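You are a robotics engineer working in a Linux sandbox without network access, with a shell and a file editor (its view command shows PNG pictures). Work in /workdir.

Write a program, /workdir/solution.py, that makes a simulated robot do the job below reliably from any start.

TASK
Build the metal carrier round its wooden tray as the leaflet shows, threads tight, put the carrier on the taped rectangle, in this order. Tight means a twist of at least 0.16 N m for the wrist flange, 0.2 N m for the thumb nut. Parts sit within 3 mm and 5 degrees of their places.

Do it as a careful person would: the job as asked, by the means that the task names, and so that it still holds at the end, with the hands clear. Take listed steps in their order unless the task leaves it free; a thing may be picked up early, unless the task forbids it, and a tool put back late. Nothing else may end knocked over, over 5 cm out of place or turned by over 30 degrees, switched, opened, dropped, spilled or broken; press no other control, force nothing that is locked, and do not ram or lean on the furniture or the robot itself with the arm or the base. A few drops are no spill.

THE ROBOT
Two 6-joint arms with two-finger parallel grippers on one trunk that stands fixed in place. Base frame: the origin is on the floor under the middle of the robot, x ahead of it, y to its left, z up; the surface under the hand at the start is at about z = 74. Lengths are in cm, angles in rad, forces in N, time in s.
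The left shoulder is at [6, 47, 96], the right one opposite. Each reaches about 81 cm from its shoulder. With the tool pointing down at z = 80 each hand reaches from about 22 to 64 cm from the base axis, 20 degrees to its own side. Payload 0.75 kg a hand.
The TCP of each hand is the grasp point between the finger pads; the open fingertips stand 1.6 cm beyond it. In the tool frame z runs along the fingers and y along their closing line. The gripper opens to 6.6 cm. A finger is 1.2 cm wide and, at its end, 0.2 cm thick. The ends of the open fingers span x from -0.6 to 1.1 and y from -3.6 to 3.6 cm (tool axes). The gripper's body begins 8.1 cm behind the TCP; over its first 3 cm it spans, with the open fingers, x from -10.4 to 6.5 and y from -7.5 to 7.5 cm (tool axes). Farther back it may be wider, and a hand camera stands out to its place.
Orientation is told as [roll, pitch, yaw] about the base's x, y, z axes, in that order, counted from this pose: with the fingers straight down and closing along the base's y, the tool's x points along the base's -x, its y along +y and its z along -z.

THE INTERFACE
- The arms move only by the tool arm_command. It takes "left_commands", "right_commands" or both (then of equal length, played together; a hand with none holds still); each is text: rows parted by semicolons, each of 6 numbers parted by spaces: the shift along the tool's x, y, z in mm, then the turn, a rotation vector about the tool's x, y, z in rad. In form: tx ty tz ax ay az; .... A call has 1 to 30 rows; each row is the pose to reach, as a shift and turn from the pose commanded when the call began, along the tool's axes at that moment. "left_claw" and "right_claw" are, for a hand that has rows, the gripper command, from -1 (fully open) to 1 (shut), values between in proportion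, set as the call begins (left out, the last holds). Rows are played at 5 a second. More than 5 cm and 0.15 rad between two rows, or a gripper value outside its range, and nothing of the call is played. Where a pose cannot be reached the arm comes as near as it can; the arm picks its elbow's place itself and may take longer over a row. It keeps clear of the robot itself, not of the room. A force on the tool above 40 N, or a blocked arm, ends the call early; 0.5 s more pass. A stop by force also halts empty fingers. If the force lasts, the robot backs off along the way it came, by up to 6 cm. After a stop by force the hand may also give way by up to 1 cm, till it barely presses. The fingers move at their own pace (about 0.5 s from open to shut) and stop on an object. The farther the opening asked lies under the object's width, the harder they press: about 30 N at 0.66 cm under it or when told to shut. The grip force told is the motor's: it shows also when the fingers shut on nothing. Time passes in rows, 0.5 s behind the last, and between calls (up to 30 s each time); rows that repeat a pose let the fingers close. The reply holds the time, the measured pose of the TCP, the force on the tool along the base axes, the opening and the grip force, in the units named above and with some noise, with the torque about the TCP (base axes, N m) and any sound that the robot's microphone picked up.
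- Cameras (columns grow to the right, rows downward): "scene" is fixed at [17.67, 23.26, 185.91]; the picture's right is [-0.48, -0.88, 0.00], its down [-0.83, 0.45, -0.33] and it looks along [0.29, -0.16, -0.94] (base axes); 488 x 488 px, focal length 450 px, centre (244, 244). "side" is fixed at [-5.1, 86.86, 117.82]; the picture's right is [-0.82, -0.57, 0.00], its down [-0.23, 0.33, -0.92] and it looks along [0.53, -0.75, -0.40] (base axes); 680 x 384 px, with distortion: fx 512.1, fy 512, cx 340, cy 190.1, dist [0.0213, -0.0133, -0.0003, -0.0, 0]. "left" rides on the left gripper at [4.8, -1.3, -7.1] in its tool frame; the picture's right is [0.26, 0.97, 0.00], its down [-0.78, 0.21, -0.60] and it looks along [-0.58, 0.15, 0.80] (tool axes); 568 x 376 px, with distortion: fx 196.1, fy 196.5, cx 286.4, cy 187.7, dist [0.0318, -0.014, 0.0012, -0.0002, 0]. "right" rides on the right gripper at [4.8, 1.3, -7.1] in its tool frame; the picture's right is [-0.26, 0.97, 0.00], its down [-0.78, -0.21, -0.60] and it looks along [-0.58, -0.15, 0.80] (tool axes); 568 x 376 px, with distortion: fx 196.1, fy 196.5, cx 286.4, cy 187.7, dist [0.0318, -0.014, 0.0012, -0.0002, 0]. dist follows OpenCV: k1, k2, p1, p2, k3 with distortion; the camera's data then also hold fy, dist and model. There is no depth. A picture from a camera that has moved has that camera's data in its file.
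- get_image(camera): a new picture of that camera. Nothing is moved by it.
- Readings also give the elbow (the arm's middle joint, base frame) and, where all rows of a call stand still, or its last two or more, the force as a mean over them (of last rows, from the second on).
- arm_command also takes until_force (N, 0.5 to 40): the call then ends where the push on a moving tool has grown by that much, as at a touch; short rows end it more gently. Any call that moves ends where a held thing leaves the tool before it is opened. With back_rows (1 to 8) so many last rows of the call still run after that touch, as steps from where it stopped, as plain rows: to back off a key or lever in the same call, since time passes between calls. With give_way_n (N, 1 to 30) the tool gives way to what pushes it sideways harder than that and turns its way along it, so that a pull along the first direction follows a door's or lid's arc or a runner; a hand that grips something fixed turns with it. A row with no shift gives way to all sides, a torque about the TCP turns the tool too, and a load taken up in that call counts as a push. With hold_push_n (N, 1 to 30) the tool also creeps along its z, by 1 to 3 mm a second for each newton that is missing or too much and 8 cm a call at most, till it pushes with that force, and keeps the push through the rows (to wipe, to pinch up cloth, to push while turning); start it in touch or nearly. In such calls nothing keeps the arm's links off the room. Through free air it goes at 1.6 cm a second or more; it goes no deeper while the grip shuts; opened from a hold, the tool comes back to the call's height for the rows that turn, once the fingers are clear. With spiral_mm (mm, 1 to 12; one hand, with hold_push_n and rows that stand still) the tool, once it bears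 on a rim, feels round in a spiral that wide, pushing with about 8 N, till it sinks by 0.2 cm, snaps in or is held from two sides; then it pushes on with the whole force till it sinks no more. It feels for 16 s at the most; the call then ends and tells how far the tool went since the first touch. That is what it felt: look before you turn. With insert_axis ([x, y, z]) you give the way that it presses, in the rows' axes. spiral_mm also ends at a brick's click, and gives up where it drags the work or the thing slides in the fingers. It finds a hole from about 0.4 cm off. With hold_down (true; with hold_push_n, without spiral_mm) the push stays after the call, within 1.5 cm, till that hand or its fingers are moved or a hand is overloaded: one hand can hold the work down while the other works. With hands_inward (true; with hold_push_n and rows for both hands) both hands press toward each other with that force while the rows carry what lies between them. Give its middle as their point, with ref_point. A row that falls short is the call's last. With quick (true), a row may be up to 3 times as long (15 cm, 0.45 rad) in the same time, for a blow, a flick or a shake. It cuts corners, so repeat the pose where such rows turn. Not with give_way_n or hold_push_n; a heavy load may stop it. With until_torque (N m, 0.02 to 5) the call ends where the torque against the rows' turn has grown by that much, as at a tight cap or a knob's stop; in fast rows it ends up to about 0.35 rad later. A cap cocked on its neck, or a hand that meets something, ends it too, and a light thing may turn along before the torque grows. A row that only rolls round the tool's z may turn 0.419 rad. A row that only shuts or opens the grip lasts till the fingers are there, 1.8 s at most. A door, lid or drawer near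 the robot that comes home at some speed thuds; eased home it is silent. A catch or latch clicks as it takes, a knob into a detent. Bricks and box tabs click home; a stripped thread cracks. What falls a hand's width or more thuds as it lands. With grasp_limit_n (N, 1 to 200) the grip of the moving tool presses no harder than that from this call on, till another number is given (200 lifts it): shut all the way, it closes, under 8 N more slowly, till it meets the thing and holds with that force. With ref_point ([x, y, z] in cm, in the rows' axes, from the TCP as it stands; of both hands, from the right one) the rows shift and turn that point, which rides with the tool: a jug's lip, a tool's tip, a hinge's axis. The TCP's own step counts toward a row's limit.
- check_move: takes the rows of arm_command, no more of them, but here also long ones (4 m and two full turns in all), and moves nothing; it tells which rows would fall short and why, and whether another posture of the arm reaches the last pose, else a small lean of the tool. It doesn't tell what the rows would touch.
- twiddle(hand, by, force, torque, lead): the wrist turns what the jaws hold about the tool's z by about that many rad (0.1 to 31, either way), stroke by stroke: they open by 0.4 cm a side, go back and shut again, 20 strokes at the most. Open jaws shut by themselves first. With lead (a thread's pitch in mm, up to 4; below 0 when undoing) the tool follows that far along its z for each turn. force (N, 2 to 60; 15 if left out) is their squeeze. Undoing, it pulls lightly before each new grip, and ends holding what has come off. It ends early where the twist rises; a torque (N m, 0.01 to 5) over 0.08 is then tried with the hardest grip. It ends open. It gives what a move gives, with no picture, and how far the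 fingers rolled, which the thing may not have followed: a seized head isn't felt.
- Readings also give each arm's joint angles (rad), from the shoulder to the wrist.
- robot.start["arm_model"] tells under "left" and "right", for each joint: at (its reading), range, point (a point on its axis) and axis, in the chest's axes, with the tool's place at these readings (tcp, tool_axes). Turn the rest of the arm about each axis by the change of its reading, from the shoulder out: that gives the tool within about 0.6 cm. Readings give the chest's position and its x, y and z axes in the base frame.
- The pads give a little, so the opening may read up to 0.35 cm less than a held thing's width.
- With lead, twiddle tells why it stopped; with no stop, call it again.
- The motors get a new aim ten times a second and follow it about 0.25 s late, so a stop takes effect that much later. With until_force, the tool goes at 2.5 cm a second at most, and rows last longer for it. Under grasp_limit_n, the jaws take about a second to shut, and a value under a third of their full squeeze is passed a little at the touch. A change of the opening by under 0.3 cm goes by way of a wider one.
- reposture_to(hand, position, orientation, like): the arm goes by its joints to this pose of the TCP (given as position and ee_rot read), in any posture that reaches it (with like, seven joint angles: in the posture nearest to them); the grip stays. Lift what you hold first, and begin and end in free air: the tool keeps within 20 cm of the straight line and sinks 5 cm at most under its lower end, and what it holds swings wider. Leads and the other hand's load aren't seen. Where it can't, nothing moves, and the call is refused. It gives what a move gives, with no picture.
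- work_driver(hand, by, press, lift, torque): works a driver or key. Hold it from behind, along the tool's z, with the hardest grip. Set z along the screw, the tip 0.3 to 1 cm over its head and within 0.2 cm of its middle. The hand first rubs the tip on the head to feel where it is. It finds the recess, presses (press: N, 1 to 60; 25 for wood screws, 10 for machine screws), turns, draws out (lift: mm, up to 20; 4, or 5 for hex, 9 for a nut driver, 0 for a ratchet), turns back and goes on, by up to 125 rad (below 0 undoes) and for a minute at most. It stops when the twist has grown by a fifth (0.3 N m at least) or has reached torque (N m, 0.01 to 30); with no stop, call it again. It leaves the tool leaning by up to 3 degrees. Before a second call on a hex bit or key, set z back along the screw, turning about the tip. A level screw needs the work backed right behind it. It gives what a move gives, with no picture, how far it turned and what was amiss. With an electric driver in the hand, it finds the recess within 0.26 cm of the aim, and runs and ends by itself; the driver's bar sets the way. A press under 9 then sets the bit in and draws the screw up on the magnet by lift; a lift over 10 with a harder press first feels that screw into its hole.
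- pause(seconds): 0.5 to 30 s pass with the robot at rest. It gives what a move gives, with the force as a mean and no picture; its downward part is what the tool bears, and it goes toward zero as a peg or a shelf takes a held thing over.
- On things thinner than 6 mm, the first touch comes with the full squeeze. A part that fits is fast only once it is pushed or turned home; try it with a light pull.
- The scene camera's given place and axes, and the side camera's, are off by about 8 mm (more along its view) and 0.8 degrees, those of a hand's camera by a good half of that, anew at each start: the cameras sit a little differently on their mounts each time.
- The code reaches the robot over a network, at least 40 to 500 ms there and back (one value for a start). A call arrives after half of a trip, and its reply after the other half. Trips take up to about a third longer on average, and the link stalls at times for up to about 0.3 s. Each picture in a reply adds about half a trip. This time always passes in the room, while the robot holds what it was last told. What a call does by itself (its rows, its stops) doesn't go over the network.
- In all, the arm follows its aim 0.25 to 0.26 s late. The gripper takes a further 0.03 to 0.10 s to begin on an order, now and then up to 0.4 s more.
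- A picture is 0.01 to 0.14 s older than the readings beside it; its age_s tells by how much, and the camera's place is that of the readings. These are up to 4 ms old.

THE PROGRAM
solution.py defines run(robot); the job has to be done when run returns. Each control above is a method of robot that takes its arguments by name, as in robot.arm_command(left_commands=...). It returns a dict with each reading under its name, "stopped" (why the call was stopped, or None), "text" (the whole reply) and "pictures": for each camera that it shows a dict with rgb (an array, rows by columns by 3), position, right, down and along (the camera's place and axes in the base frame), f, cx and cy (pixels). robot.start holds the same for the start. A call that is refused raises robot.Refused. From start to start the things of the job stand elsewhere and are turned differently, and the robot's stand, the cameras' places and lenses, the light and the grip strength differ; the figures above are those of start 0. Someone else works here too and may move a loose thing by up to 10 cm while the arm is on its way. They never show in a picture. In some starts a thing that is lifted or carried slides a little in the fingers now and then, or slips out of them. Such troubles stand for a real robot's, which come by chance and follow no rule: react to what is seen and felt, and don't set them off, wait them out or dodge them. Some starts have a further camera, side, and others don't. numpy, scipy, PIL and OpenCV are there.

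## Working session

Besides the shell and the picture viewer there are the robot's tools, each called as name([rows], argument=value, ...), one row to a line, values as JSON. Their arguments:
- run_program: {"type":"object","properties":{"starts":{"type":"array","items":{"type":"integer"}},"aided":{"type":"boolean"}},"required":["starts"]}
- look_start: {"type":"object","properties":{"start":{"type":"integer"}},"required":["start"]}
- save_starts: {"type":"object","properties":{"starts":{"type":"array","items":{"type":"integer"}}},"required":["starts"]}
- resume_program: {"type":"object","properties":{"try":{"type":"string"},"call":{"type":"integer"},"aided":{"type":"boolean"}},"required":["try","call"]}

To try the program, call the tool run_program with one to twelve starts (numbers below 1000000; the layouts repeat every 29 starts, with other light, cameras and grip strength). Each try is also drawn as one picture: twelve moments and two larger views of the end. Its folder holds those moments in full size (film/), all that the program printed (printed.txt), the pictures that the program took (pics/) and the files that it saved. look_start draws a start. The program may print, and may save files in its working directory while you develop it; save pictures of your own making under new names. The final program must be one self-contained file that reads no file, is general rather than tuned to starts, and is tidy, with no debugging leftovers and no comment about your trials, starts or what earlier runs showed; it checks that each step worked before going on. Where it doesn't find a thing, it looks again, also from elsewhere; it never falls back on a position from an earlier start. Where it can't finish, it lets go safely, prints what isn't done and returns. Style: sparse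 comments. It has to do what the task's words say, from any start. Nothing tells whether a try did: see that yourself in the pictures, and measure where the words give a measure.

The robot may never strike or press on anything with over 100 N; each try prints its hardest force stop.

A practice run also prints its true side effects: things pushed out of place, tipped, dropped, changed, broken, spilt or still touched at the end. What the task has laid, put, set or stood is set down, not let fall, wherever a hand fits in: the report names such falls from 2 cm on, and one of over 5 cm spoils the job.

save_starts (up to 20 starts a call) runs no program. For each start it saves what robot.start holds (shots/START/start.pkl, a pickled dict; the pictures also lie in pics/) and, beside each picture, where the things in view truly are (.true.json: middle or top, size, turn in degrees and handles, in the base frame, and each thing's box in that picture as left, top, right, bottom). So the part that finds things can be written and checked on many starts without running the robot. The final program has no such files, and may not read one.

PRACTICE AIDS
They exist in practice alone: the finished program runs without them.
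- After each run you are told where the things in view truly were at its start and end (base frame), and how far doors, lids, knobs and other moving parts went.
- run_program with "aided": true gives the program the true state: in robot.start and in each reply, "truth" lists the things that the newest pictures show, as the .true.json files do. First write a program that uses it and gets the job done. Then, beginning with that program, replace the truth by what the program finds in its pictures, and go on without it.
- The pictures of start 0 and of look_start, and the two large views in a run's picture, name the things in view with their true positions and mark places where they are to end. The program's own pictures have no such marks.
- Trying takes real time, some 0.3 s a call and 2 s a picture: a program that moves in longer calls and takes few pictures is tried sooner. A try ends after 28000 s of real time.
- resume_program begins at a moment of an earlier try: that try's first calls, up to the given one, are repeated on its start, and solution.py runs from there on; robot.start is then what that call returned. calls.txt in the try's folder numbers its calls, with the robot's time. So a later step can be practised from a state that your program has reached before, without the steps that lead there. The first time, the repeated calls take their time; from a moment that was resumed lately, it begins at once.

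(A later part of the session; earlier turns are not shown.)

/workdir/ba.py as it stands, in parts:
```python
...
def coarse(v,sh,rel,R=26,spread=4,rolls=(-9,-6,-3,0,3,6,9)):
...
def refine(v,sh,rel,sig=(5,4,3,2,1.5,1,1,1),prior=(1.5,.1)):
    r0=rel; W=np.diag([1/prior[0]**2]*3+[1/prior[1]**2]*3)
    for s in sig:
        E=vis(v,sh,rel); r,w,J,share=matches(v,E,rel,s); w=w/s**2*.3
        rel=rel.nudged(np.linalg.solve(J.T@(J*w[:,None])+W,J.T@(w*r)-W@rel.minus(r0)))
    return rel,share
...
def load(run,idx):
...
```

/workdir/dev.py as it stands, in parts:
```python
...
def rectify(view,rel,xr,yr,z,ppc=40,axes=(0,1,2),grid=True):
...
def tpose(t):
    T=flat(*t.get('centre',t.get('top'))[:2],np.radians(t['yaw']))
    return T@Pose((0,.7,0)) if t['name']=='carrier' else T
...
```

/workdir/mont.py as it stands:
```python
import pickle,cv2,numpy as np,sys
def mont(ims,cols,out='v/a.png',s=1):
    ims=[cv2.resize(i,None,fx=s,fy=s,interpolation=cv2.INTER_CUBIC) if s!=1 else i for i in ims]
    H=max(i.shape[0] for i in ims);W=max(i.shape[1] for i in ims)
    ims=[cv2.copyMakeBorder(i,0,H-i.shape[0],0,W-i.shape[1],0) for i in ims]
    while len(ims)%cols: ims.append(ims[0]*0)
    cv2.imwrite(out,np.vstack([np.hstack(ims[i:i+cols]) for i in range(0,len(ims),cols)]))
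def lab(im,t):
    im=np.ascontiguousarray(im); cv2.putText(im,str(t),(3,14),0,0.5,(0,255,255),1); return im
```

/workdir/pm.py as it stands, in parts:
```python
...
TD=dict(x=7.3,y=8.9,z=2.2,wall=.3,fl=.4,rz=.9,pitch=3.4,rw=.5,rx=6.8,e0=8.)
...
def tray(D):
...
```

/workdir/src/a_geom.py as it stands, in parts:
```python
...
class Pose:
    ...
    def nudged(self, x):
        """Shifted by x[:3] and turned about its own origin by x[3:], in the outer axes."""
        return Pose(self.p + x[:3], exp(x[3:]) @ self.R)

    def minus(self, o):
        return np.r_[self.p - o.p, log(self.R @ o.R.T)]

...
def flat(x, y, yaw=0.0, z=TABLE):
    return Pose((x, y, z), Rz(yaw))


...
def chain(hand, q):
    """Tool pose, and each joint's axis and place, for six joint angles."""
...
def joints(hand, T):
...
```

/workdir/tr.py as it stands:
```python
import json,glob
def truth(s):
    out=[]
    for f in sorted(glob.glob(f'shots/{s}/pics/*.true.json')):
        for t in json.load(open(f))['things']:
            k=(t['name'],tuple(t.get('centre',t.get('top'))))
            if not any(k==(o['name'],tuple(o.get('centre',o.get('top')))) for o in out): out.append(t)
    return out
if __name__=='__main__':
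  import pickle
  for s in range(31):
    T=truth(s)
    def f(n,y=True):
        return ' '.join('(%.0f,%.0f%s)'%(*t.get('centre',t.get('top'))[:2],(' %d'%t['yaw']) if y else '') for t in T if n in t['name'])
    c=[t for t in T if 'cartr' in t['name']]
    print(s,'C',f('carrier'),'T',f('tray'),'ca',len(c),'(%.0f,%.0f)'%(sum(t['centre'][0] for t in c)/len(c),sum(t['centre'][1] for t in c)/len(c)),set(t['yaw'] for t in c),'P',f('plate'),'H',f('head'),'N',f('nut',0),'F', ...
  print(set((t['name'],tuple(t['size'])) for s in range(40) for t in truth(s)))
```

```bash
cd /workdir && python -c "
import pickle,cv2
from mont import *
P=pickle.load(open('runs/004_start6/data.pkl','rb'))['pics']
print([(i,p['cam'],p['tag']) for i,p in enumerate(P)])
mont([lab(P[i]['rgb'][:,:,::-1].copy(),i) for i in (10,12,15,27,29,31,33,34,35,36,24,16)],3,'v/a.png')
mont([lab(P[i]['rgb'][:,:,::-1].copy(),i) for i in range(10)],3,'v/b.png')
"; cat shots/6/pics/000_scene.true.json | head -c 3000
```

```text
[(0, 'right', 'leaf'), (1, 'right', 'leaf'), (2, 'right', 'leaf'), (3, 'right', 'leaf'), (4, 'right', 'leaf'), (5, 'right', 'leaf'), (6, 'right', 'leaf'), (7, 'right', 'leaf'), (8, 'right', 'leaf'), (9, 'right', 'leaf'), (10, 'right', 'head'), (11, 'right', 'head'), (12, 'right', 'head'), (13, 'right', 'head'), (14, 'right', 'head'), (15, 'right', 'nut'), (16, 'right', 'carrier'), (17, 'right', 'carrier'), (18, 'right', 'carrier'), (19, 'right', 'carrier'), (20, 'right', 'carrier'), (21, 'right', 'carrier'), (22, 'right', 'carrier'), (23, 'right', 'rod'), (24, 'left', 'tray'), (25, 'left', 'tray'), (26, 'left', 'tray'), (27, 'left', 'cartr'), (28, 'left', 'cartr'), (29, 'left', 'cartr'), (30, 'left', 'cartr'), (31, 'left', 'cartr'), (32, 'left', 'cartr'), (33, 'left', 'plate'), (34, 'left',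 'plate'), (35, 'left', 'plate'), (36, 'left', 'flange')]
{"time_s": 0.0, "things": [{"name": "carrier", "centre": [42.9, -10.8, 82.9], "size": [27.2, 20.2, 17.8], "yaw": 93.0, "tilt": 0, "foot_top_z": [74.0, 91.8], "handles": [[42.9, -23.7, 79.4], [41.5, 2.0, 79.4]], "box": [202, 214, 307, 288]}, {"name": "short wooden tray", "centre": [34.5, 14.0, 75.1], "size": [14.6, 17.8, 2.2], "yaw": -90.0, "tilt": 0, "foot_top_z": [74.0, 76.2], "box": [125, 240, 189, 308]}, {"name": "inert cartridge", "centre": [30.7, 32.7, 75.4], "size": [2.0, 2.0, 13.6], "yaw": -1.0, "tilt": 91, "foot_top_z": [74.1, 76.7], "box": [58, 275, 111, 285]}, {"name": "inert cartridge", "centre": [34.1, 32.5, 75.4], "size": [2.0, 2.0, 13.6], "yaw": -1.0, "tilt": 91, "foot_top_z": [74.1, 76.7], "box": [76, 264, 113, 273]}, {"name": "inert cartridge", "centre": [37.5, 32.3, 75.4], "size": [2.0, 2.0, 13.6], "yaw": -1.0, "tilt": 91, "foot_top_z": [74.1, 76.7], "box": [92, 255, 116, 260]}, {"name": "inert cartridge", "centre": [40.9, 32.1, 75.4], "size": [2.0, 2.0, 13.6], "yaw": -1.0, "tilt": 91, "foot_top_z": [74.1, 76.7], "box": [67, 237, 116, 248]}, {"name": "inert cartridge", "centre": [44.3, 31.9, 75.4], "size": [2.0, 2.0, 13.6], "yaw": -1.0, "tilt": 91, "foot_top_z": [74.1, 76.7], "box": [70, 225, 92, 234]}, {"name": "pierced side plate", "centre": [57.3, 27.1, 82.5], "size": [0.4, 13.2, 15.0], "yaw": 14.0, "tilt": 0, "foot_top_z": [75.0, 90.0], "box": [86, 162, 144, 191]}, {"name": "pierced side plate", "centre": [62.2, 28.3, 82.5], "size": [0.4, 13.2, 15.0], "yaw": 14.0, "tilt": 0, "foot_top_z": [75.0, 90.0], "box": [84, 145, 142, 174]}, {"name": "air cylinder head", "centre": [53.8, -43.6, 76.3], "size": [21.6, 4.0, 4.6], "yaw": 117.0, "tilt": 0, "foot_top_z": [74.0, 78.6], "box": [353, 201, 415, 236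]}, {"name": "thumb nut", "centre": [25.3, 3.2, 74.7], "size": [2.6, 2.6, 1.5], "yaw": 166.0, "tilt": 0, "foot_top_z": [74.0, 75.5], "box": [190, 305, 201, 315]}, {"name": "thumb nut", "centre": [33.8, -32.5, 74.7], "size": [2.6, 2.6, 1.5], "yaw": 84.0, "tilt": 0, "foot_top_z": [74.0, 75.5], "box": [329, 283, 339, 294]}, {"name": "wrist flange", "centre": [52.5, 10.4, 75.8], "size": [4.2, 4.2, 3.6], "yaw": -4.0, "tilt": 0, "foot_top_z": [74.0, 77.6], "box": [174, 199, 187, 212]}, {"name": "blue air coupler", "centre": [59.3, -12.4, 75.4], "size": [1.6, 1.6, 2.9], "yaw": 153.0, "tilt": 0, "foot_top_z": [74.0, 76.9], "box": [261, 188, 267, 197]}, {"name": "blue air coupler", "centre": [29.2, -6.7, 75.4], "size": [1.6, 1.6, 2.9], "yaw": 3.0, "tilt": 0, "foot_top_z": [74.0, 76.9], "box": [232, 294, 238, 302]}, {"name": "taped rectangle", "top": [37.5, -43.5, 74.0], "size": [33.0, 25.0], "yaw": -90.0}]}
```

View /workdir/v/a.png

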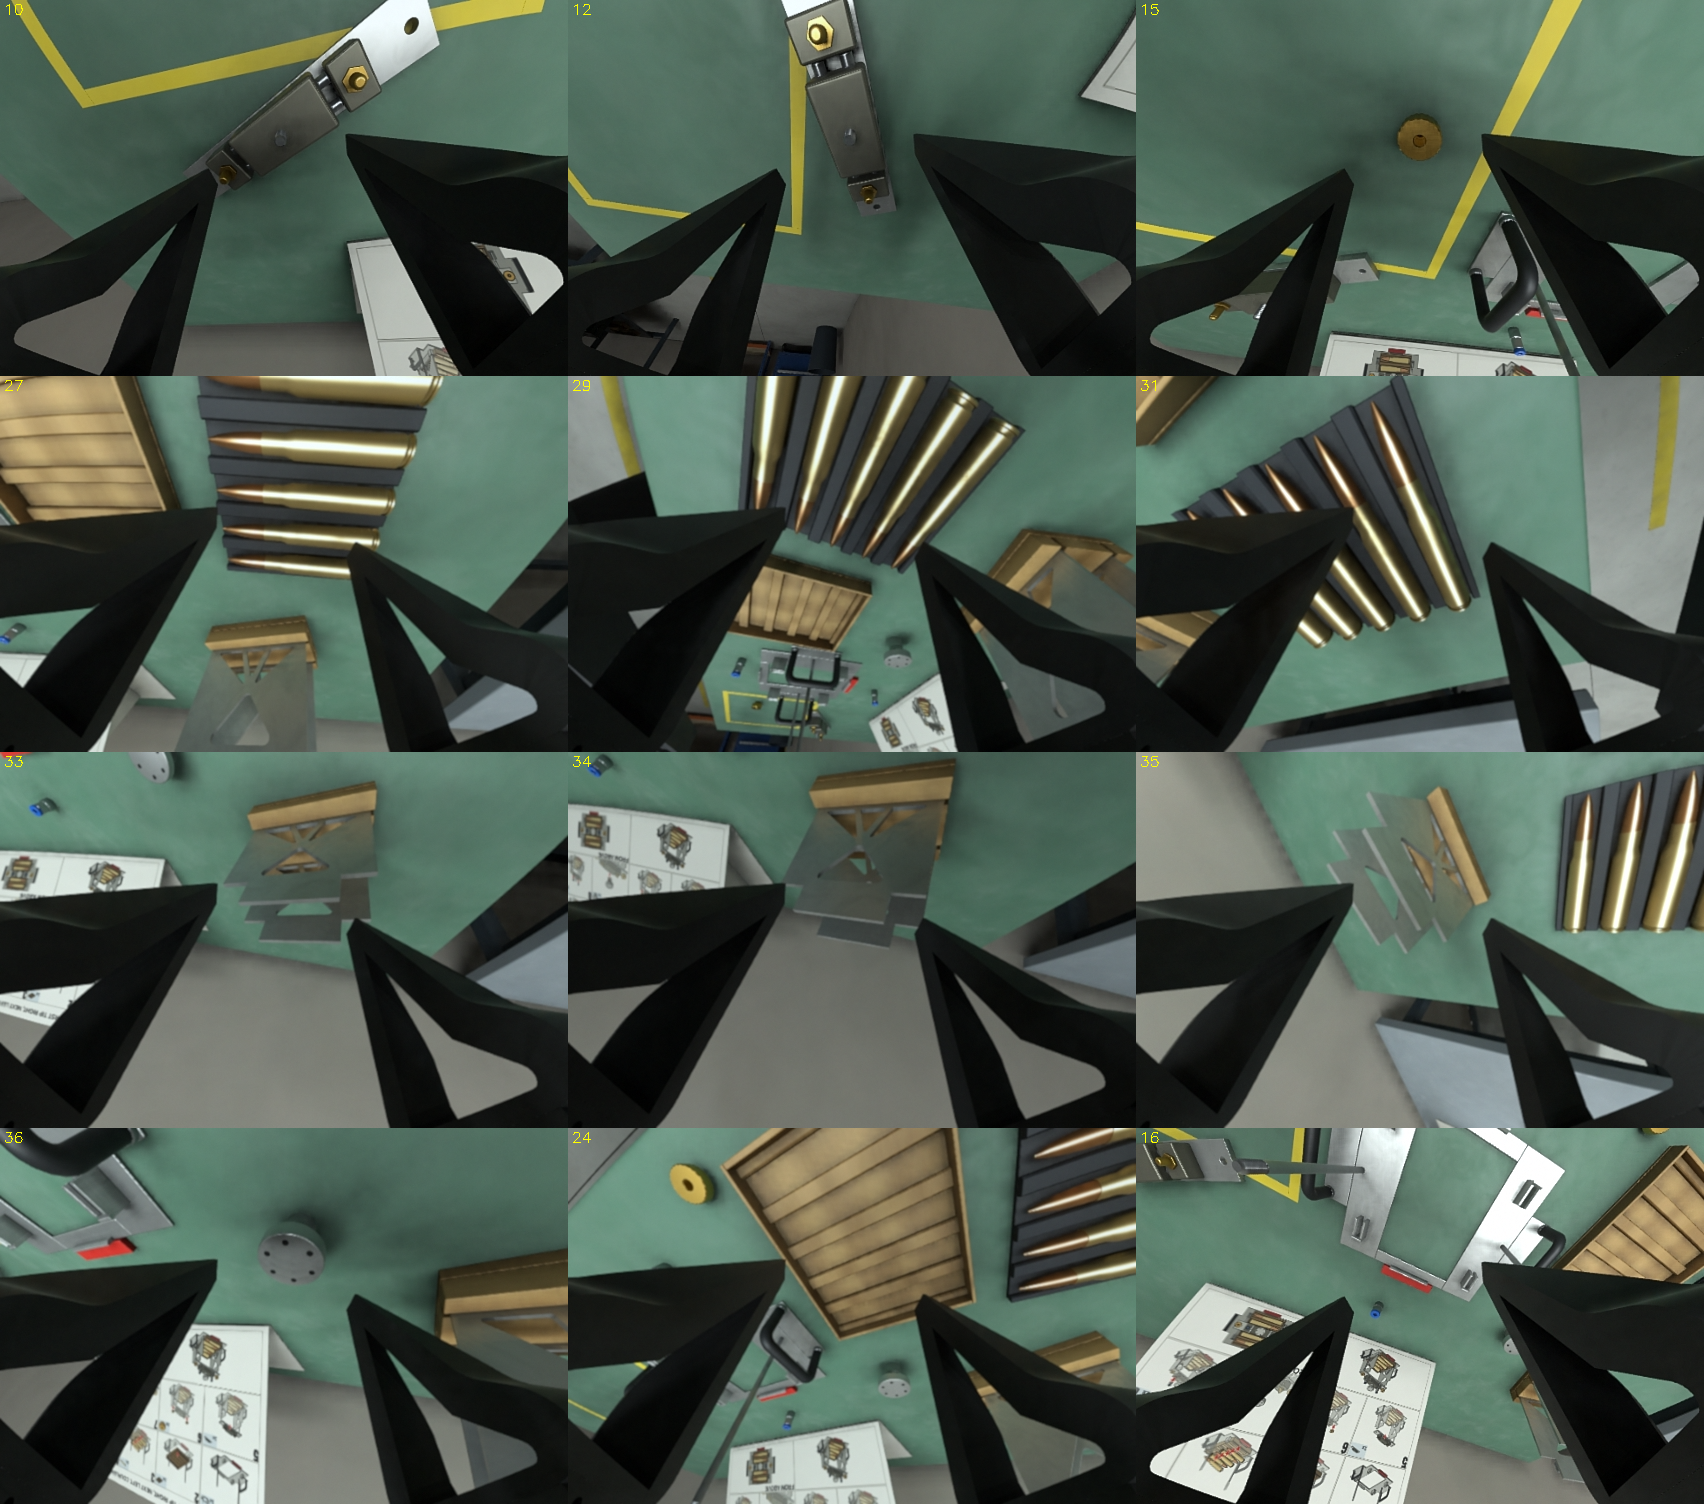

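View /workdir/v/b.png

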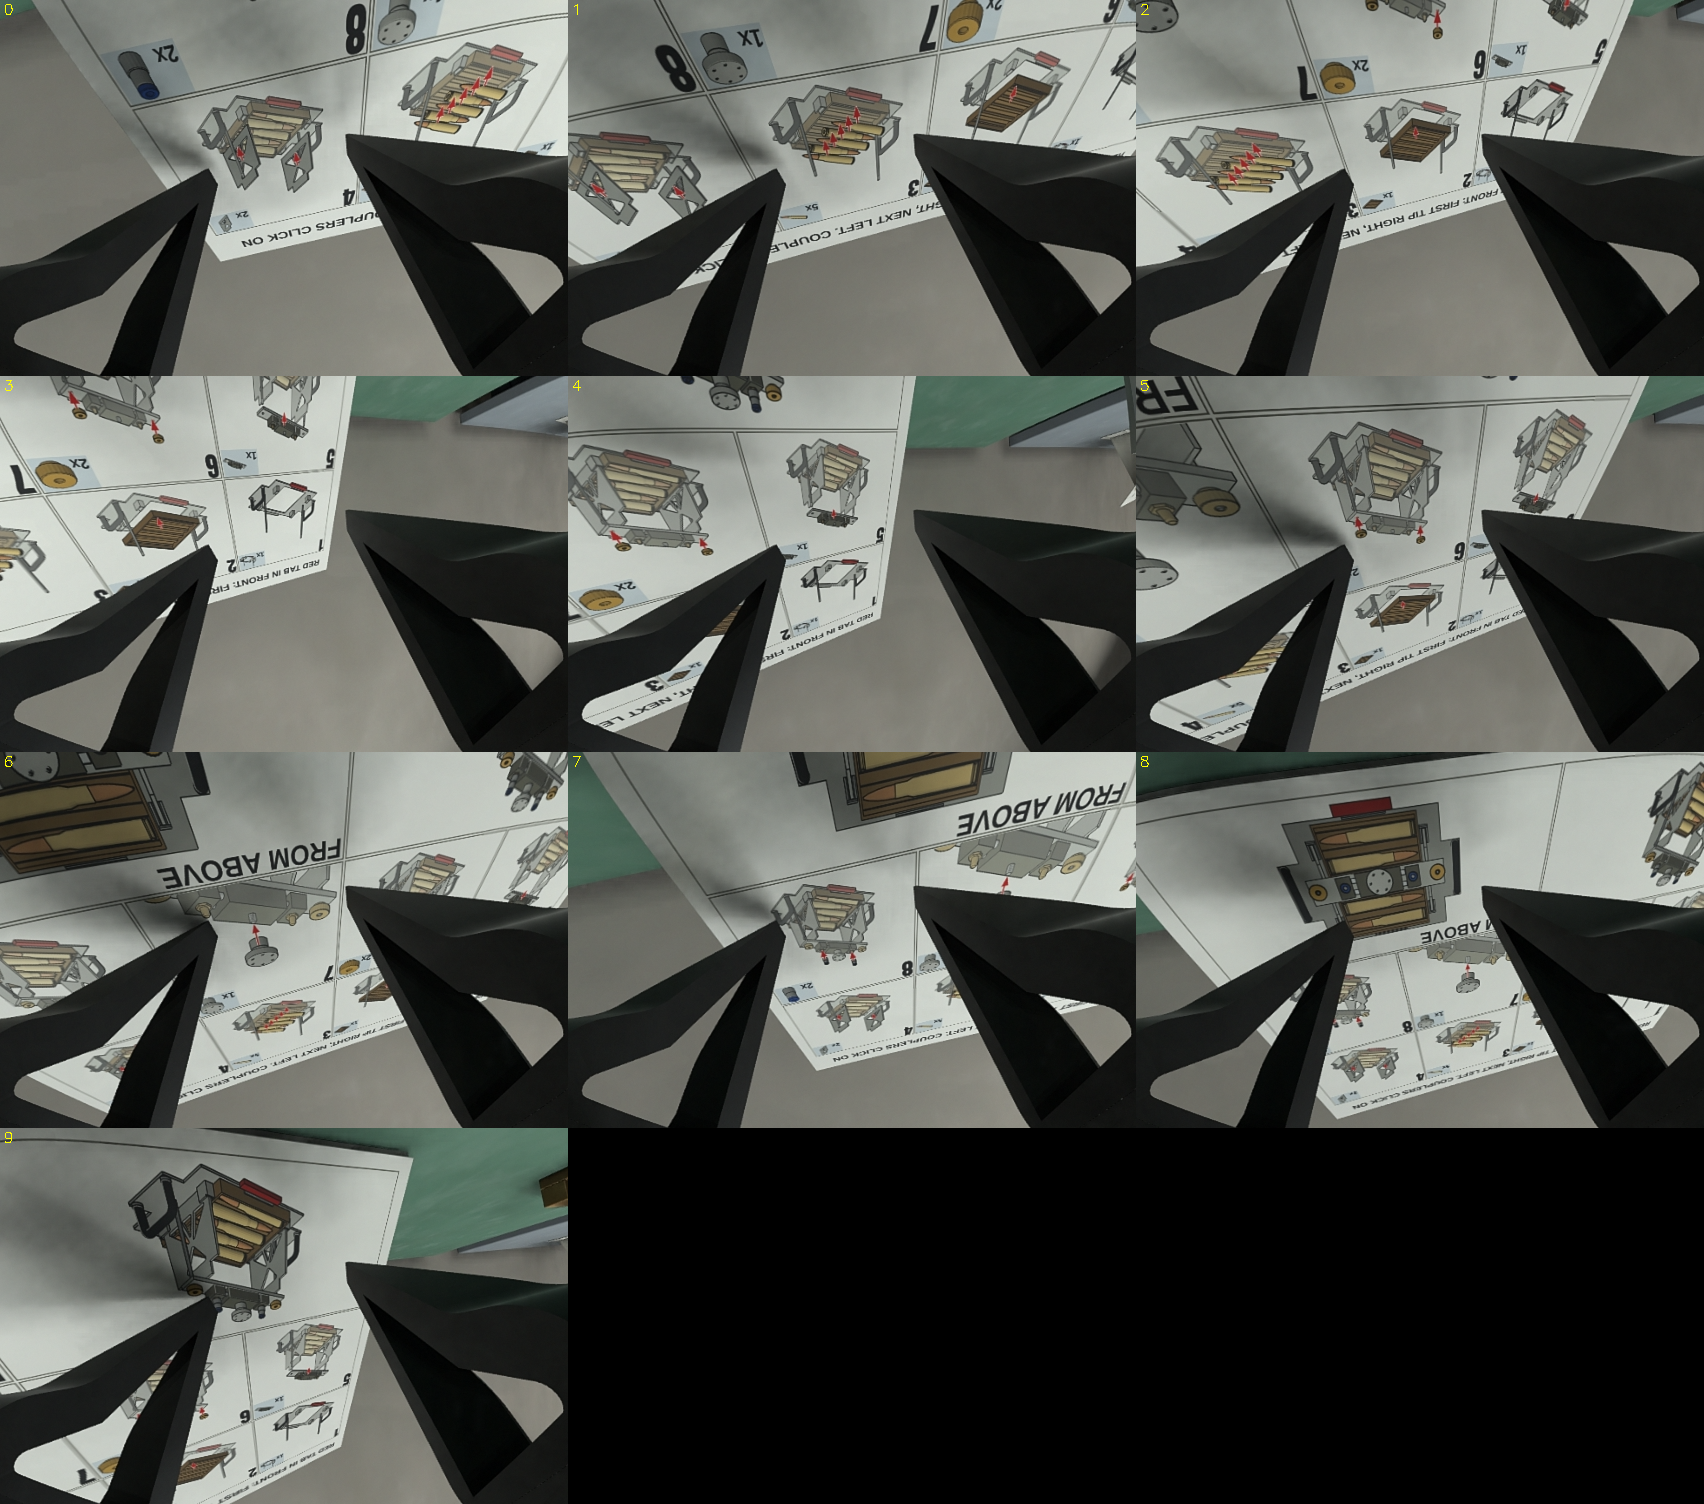

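```bash
cd /workdir && cat > t1.py <<'E'
from pm import *
from tr import truth
T=truth(6); g=lambda n:[t for t in T if n in t['name']]
V=load('004_start6',[24,25,26,27,28,29,30,31,32,33,34,35,36])
from scipy.optimize import least_squares
mount=Pose((4.802,-1.292,-7.0),exp([-0.5436,-0.4187,1.2645]))
sh=tray(TD); C=tpose(g('tray')[0]); obs=[]
for v in V[:3]:
    rel,share=refine(v,sh,coarse(v,sh,v.told.inv@C,R=36)); print(share); obs.append((v,rel))
def cam(v,x): return chain('left',joints('left',v.told@mount.inv)+x[:6])[0]@mount.nudged(np.r_[x[6:9],0,0,0])
r=least_squares(lambda x:np.r_[np.ravel([(cam(v,x).inv@C).minus(rel)/[.05,.05,.1,.02,.02,.005] for v,rel in obs]),x[:6]/.05,x[6:]/.4],np.zeros(9)); print(r.x,r.cost)
x=r.x
c=g('cartr')[1]; Pc=flat(*c['centre'][:2],np.radians(c['yaw']),75.4)
ims=[rectify(V[3],cam(V[3],x).inv@Pc,(-6,8),(-9,9),0,45)]
p=g('plate')[0]; Pp=flat(*p['centre'][:2],np.radians(p['yaw']),75)
for i in (10,5):
    ims.append(rectify(V[i],cam(V[i],x).inv@Pp,(-9,9),(-2,17),-.2,42,axes=(1,2,0)))
mont(ims,3)
E
python t1.py
```

```text
0.8769050500328578
0.8990531031697396
0.9159946139248024
[-0.003 -0.023  0.037  0.061 -0.063  0.127  0.006  0.049  0.094] 7.063291169047992
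```

View /workdir/v/a.png

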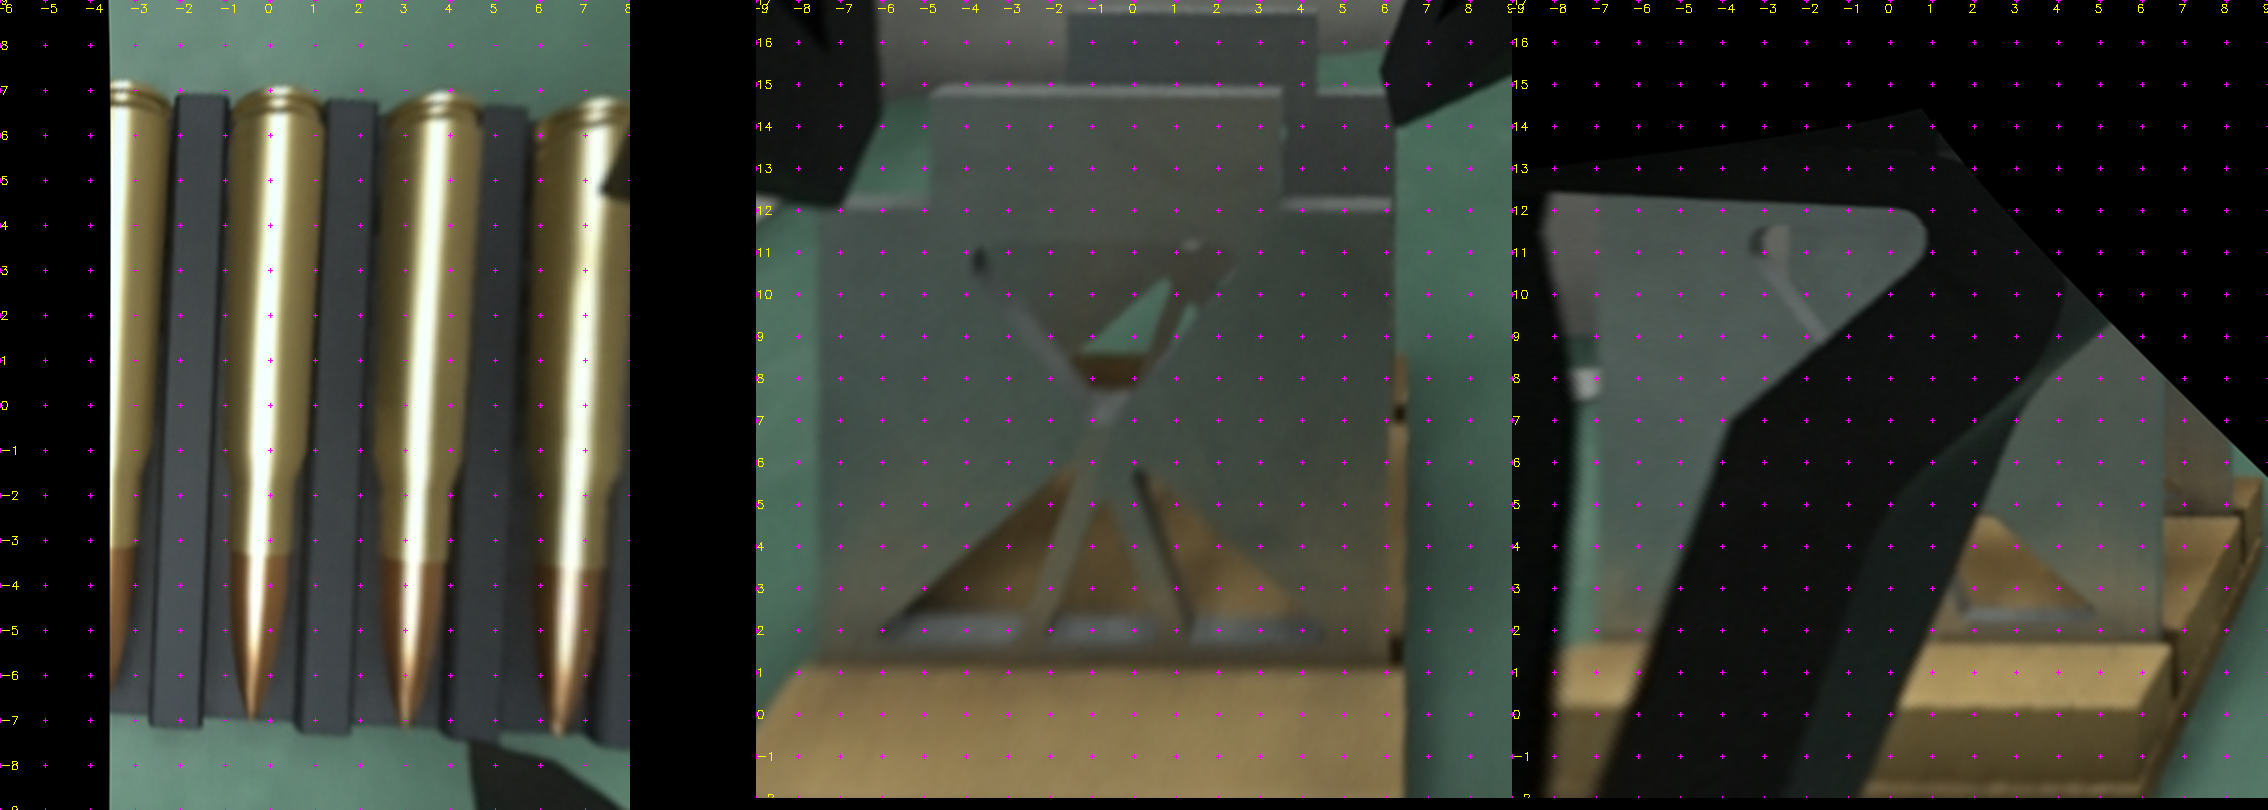

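```bash
cd /workdir && cat > t2.py <<'E'
from dev import *
from scipy.spatial.transform import Rotation as Rot
L=pickle.load(open('runs/005_start28/data.pkl','rb'))['log']
n=0
for h,(p,R),k,r in L:
    if h!='right': continue
    n+=1
    c=joints(h,Pose(p,R)); Tm=Pose(r[h+'_position'],Rot.from_euler('xyz',r[h+'_ee_rot']).as_matrix()@DOWN); q=joints(h,Tm)
    if n>22: print('%.1f'%r['time'],np.round(c*1000).astype(int),np.round((c-q)*1000,1),np.round((np.delete(r[h+'_joint angles'],2)-q)*1000,1),r[h+'_force'],r[h+'_moment'])
print(r['text'])
E
python t2.py | cut -c1-230
```

```text
81.5 [1165  480 1156    0 1506  114] [-2.8  6.5 -2.3  5.5  0.2  3.7] [ 0.2 -0.1  1.1  0.5 -0.2 -0.2] [-6.5, -15.0, -4.2] [0.19, -0.18, 0.03]
82.7 [1006  519 1140    0 1483    0] [-6.  12.1 -3.7  5.  -4.4 -6.4] [-0.   1.5 -0.6  0.   1.5  0.6] [-10.0, -13.5, -2.9] [-0.06, -0.01, -0.04]
83.5 [1009  514 1145    5 1488    5] [-1.9  5.4  5.7  3.  -4.1 -0.8] [ 0.1 -0.1  0.7  0.  -0.2 -0.8] [-6.2, -10.5, -3.2] [0.09, -0.18, 0.04]
84.4 [1012  509 1150   10 1493   10] [-0.4  1.2  7.7  7.   3.1  0.9] [-0.4  0.6 -2.2  0.   2.  -2.1] [2.7, 5.9, 3.7] [-0.1, -0.08, -0.01]
85.3 [1015  504 1155   15 1498   15] [ 2.  -4.4 12.3  5.9  0.2  0.6] [-1.   0.1 -1.6 -0.1  1.1 -2.4] [5.1, 7.2, 3.1] [0.11, -0.2, 0.01]
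86.0 [1018  499 1160   20 1503   20] [ 2.2 -9.4  9.2  3.7  4.4  5.4] [ 0.2 -0.  -0.7 -0.3  0.3 -0.6] [6.4, 9.1, 1.9] [0.09, -0.18, 0.04]
86.8 [1021  494 1165   25 1508   25] [  3.9 -13.2   5.2   3.2   2.5   0.3] [ 0.9  1.2 -2.7 -0.8  2.4 -0.7] [5.0, 7.4, 0.6] [0.2, -0.2, 0.03]
87.7 [1024  489 1170   30 1513   30] [  3.4 -19.8   5.2   4.8   5.3   2. ] [ 0.4 -0.4 -0.7 -1.2  0.2 -2. ] [8.1, 13.1, 2.6] [0.07, -0.15, 0.02]
88.4 [1027  484 1175   35 1518   35] [  2.4 -23.4   7.5   7.3  -0.3   4.9] [ 0.4  1.1 -1.4  0.3  1.6 -0.1] [6.2, 10.2, -0.5] [0.18, -0.22, 0.03]
89.2 [1030  479 1180   40 1523   40] [  3.9 -27.    9.5   4.6   1.9  -0.3] [-1.1  0.5 -1.4  1.6  2.8 -2.3] [10.4, 14.2, 0.1] [0.19, -0.18, 0.03]
90.0 [1027  484 1175   35 1518   35] [  0.9 -20.4   2.4   1.6  -4.8  -3.5] [-0.1  0.1  0.5 -0.4  1.1 -1.5] [0.0, -2.9, -5.5] [0.21, -0.05, -0.03]
90.8 [1024  489 1170   30 1513   30] [ -0.8 -14.9  -1.5  -2.9  -6.6  -3.1] [ 0.2  0.5 -0.4  0.1  0.3 -0.1] [-1.4, -1.9, -3.4] [-0.19, 0.13, 0.01]
91.6 [1021  494 1165   25 1508   25] [-3.7 -9.4 -2.5  2.4 -7.4 -8.5] [ 0.3  1.  -1.4  0.4  1.5 -0.5] [-5.2, -7.0, -3.5] [-0.04, 0.11, -0.02]
92.4 [1018  499 1160   20 1503   20] [ -3.9  -5.7  -0.8   2.1 -10.2  -2.9] [-0.9 -0.2  1.3 -0.9 -0.3  0.1] [-3.8, -6.1, -3.1] [-0.18, 0.2, 0.01]
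93.2 [1015  504 1155   15 1498   15] [-3.1  0.1 -6.1  0.4 -4.7 -6.1] [-0.1  0.6 -0.1 -0.6  1.2 -2.1] [-5.6, -8.7, -5.1] [-0.19, 0.22, -0.04]
94.0 [1012  509 1150   10 1493   10] [-1.1  6.1 -2.8 -4.3 -9.  -5.2] [ 0.8  1.5 -2.7 -0.3  0.9 -1.2] [-7.9, -12.1, -2.8] [0.04, 0.11, -0.02]
94.8 [1009  514 1145    5 1488    5] [-3.8  8.9 -5.  -2.1 -2.8 -2.3] [-0.8 -0.7  0.1 -0.1  0.1 -0.3] [-3.9, -5.5, -0.2] [-0.12, 0.18, -0.05]
95.6 [1006  519 1140    0 1483    0] [-1.8 11.  -2.2 -4.  -5.7 -2.5] [-0.8  0.4 -1.1 -1.   2.2 -0.5] [-9.8, -14.1, -5.4] [0.17, -0.02, -0.03]
96.5 [1003  524 1135   -5 1478   -5] [-3.4 14.8 -7.  -5.  -5.8 -6.4] [-1.4  1.2 -1.9  0.   3.1 -1.4] [-8.7, -13.4, -2.5] [-0.12, 0.18, -0.05]
97.3 [1000  529 1130  -10 1473  -10] [-4.3 11.7 -3.2 -0.1 -8.4 -1.2] [ 0.7  0.1  0.9 -0.1 -1.5 -0.2] [-8.5, -12.7, -3.7] [-0.17, 0.24, -0.07]
98.1 [ 997  534 1125  -15 1468  -15] [ -3.7   8.7  -0.3  -1.1 -11.3  -3. ] [-0.7  0.2  0.8 -0.1  0.6 -0. ] [-9.1, -13.5, -2.6] [-0.13, 0.17, -0.03]
98.8 [ 994  539 1120  -20 1463  -20] [-3.6 10.4 -0.3 -1.4 -1.8 -5.6] [ 0.4  0.8  0.8 -0.4  1.1  0.4] [-1.8, -0.8, 2.4] [-0.15, 0.21, -0.04]
99.7 [ 991  544 1115  -25 1458  -25] [ -4.2  11.2  -0.3  -1.4  -6.5 -10.7] [-0.2 -0.4 -0.2  0.6 -0.6 -1.7] [-3.0, -3.0, 0.6] [-0.14, 0.21, -0.05]
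100.5 [ 988  549 1110  -30 1453  -30] [-1.7 14.8 -6.1 -4.9 -2.9 -1.6] [ 0.3  0.2 -1.  -0.9  1.   0.4] [-6.0, -9.0, -1.0] [-0.14, 0.22, -0.04]
101.2 [ 985  554 1105  -35 1448  -35] [-0.5 14.2 -8.8 -6.  -4.5 -5. ] [-1.5  1.6 -1.7  1.   1.4 -3. ] [-9.7, -14.4, -3.3] [-0.16, 0.17, -0.01]
102.1 [ 982  559 1100  -40 1443  -40] [-2.4 15.5 -8.7 -3.7 -1.3 -1. ] [-0.4 -0.  -0.6 -0.7  0.6 -1. ] [-6.0, -9.0, -0.8] [-0.15, 0.24, -0.05]
102.9 [ 985  554 1105  -35 1448  -35] [-0.2  9.9 -2.9  3.5  1.6  3. ] [-1.2 -0.7  0.2  0.5  0.5 -2. ] [-4.0, -6.5, -0.9] [0.29, -0.04, -0.03]
103.6 [ 988  549 1110  -30 1453  -30] [ 1.5  5.1  1.7  6.1 -2.7 -1.7] [-0.5 -0.5 -0.2  1.1  0.2 -1.7] [-2.4, -4.1, -1.5] [0.14, -0.22, 0.05]
104.6 [ 991  544 1115  -25 1458  -25] [3.1 1.2 0.4 4.3 4.3 2.7] [ 0.1  0.6 -2.5  1.3  3.2 -2.3] [4.7, 8.0, 3.3] [-0.02, -0.09, 0.04]
105.4 [ 994  539 1120  -20 1463  -20] [ 4.1 -4.6  5.6  2.5  0.6  6.6] [ 0.1 -0.2 -0.3 -0.5  0.5 -1.4] [1.3, 1.6, 1.3] [0.12, -0.19, 0.01]
106.2 [ 997  534 1125  -15 1468  -15] [ 3.  -8.4  0.   5.9  6.7 -0.3] [ 1.   1.  -2.9 -0.1  1.6  0.7] [7.5, 10.8, 2.6] [0.14, -0.14, 0.03]
107.0 [1000  529 1130  -10 1473  -10] [  2.1 -13.9   0.2   6.1   5.8   0.4] [ 0.   0.5 -0.7  0.1  0.7 -1.6] [6.2, 8.2, 0.2] [0.07, -0.17, 0.06]
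107.8 [1003  524 1135   -5 1478   -5] [  2.3 -18.1   3.3   6.1   2.9   5.2] [-0.8  1.3 -2.6  1.1  2.8  0.2] [5.4, 7.4, -0.7] [0.16, -0.23, 0.04]
108.5 [1006  519 1140    0 1483    0] [  2.4 -23.9   3.3   2.    4.7   0.2] [ 0.4  0.5 -0.6  0.  -0.5 -1.8] [10.7, 15.2, 1.9] [-0.03, -0.07, 0.01]
109.4 [1009  514 1145    5 1488    5] [  1.3 -22.7   1.8   7.    9.9   2.1] [-0.7  1.8 -2.2 -0.   1.8 -0.9] [9.3, 15.7, 0.8] [0.15, -0.19, 0.04]
110.1 [1012  509 1150   10 1493   10] [  3.1 -21.8   1.7   2.9   7.1   7.7] [ 0.1  0.7 -1.2 -0.1  0.9  0.7] [8.6, 16.0, 0.8] [0.18, -0.21, 0.03]
112.7 [1012  509 1150   10 1493   10] [  2.6 -21.2   1.4   2.9   4.8   7.1] [ 1.5  1.2  1.5 -0.1 -1.3  0.1] [8.2, 13.2, -0.4] [0.11, -0.18, 0.05]
115.3 [1012  509 1150   10 1493   10] [  1.9 -19.4  -1.2   2.9   5.7   6.5] [ 0.9  1.  -1.1 -0.1 -0.4 -0.5] [7.8, 11.6, 0.5] [0.09, -0.14, 0.07]
117.9 [1012  509 1150   10 1493   10] [  1.6 -17.9  -2.4   2.9   5.4   6.2] [ 0.6  0.5 -0.3 -0.1  1.2 -0.8] [7.4, 9.9, -1.0] [0.09, -0.15, 0.01]
120.9 [ 284 -321 2174    0 1288  284] [  4.7  -8.3   5.4 -13.2   2.2  15.3] [-0.1  0.5 -1.  -1.2  0.2  0.6] [8.9, 2.1, 1.1] [0.06, -0.24, 0.0]
time: 167.0
left_position: [27.78, 20.59, 88.05]
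left_ee_rot: [-0.264, -0.08, 1.576]
left_force: [6.3, -9.0, -2.3]
left_moment: [0.13, 0.09, 0.06]
left_gripper_width: 6.63
left_finger_force: 0.0
left_joint angles: [1.035, 0.087, 0.0, 2.131, -0.347, 0.885, 2.817]
left_elbow: [10.36, 39.58, 125.3]
right_position: [29.97, -40.06, 97.97]
right_ee_rot: [0.014, 0.004, -0.002]
right_force: [2.3, -0.5, -0.2]
right_moment: [-0.02, -0.01, 0.02]
right_gripper_width: 6.59
right_finger_force: 0.0
right_joint angles: [0.271, -0.323, 0.0, 2.176, 0.016, 1.288, 0.267]
right_elbow: [2.18, -47.88, 125.95]
left joints allow a turn about the tool's z of: [5.76, -0.175]
chest position: [0.01, -0.0, 95.99]
chest axes: [[1.0, 0.0, 0.0], [0.0, 1.0, 0.0], [0.0, 0.0, 1.0]]
```

```bash
cd /workdir && python -c "
import pickle,cv2
from mont import *
ims=[]
for s in (1,3,7,9,12,15,19,21,25,26,33,38):
    st=pickle.load(open(f'shots/{s}/start.pkl','rb')); p=st['pictures']['scene']; ims.append(lab(p['rgb'][:,:,::-1].copy(),s)); print(s,np.round(p['position']),np.round(p['along'],2),p['f'],p['rgb'].shape,list(st['pictures']))
mont(ims,4)
"
```

```text
1 [ 27.  31. 189.] [ 0.15 -0.21 -0.97] 460.5 (488, 488, 3) ['scene', 'right', 'left', 'side']
3 [ -1.  28. 219.] [ 0.31 -0.18 -0.93] 662.8 (488, 488, 3) ['scene', 'right', 'left', 'side']
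7 [ 15. -22. 194.] [ 0.22  0.17 -0.96] 400.7 (488, 488, 3) ['scene', 'right', 'left', 'side']
9 [ 10.  -6. 221.] [ 0.32  0.03 -0.95] 562.0 (488, 488, 3) ['scene', 'right', 'left', 'side']
12 [  2. -10. 183.] [ 0.32  0.11 -0.94] 423.3 (488, 488, 3) ['scene', 'right', 'left', 'side']
15 [ 21.   8. 200.] [ 0.11 -0.11 -0.99] 477.7 (488, 488, 3) ['scene', 'right', 'left', 'side']
19 [  3. -36. 231.] [ 0.25  0.15 -0.96] 516.8 (488, 488, 3) ['scene', 'right', 'left', 'side']
21 [ 28.  -2. 203.] [ 0.09 -0.02 -1.  ] 507.3 (488, 488, 3) ['scene', 'right', 'left', 'side']
25 [ 29.   7. 195.] [ 0.18 -0.02 -0.98] 425.2 (488, 488, 3) ['scene', 'right', 'left', 'side']
26 [  6.  26. 224.] [ 0.22 -0.19 -0.96] 636.7 (488, 488, 3) ['scene', 'right', 'left', 'side']
33 [ 17. -78. 144.] [ 0.23  0.74 -0.64] 562.7 (488, 488, 3) ['scene', 'right', 'left', 'side']
38 [ 24.   7. 201.] [ 0.16 -0.07 -0.99] 464.3 (488, 488, 3) ['scene', 'right', 'left', 'side']
```

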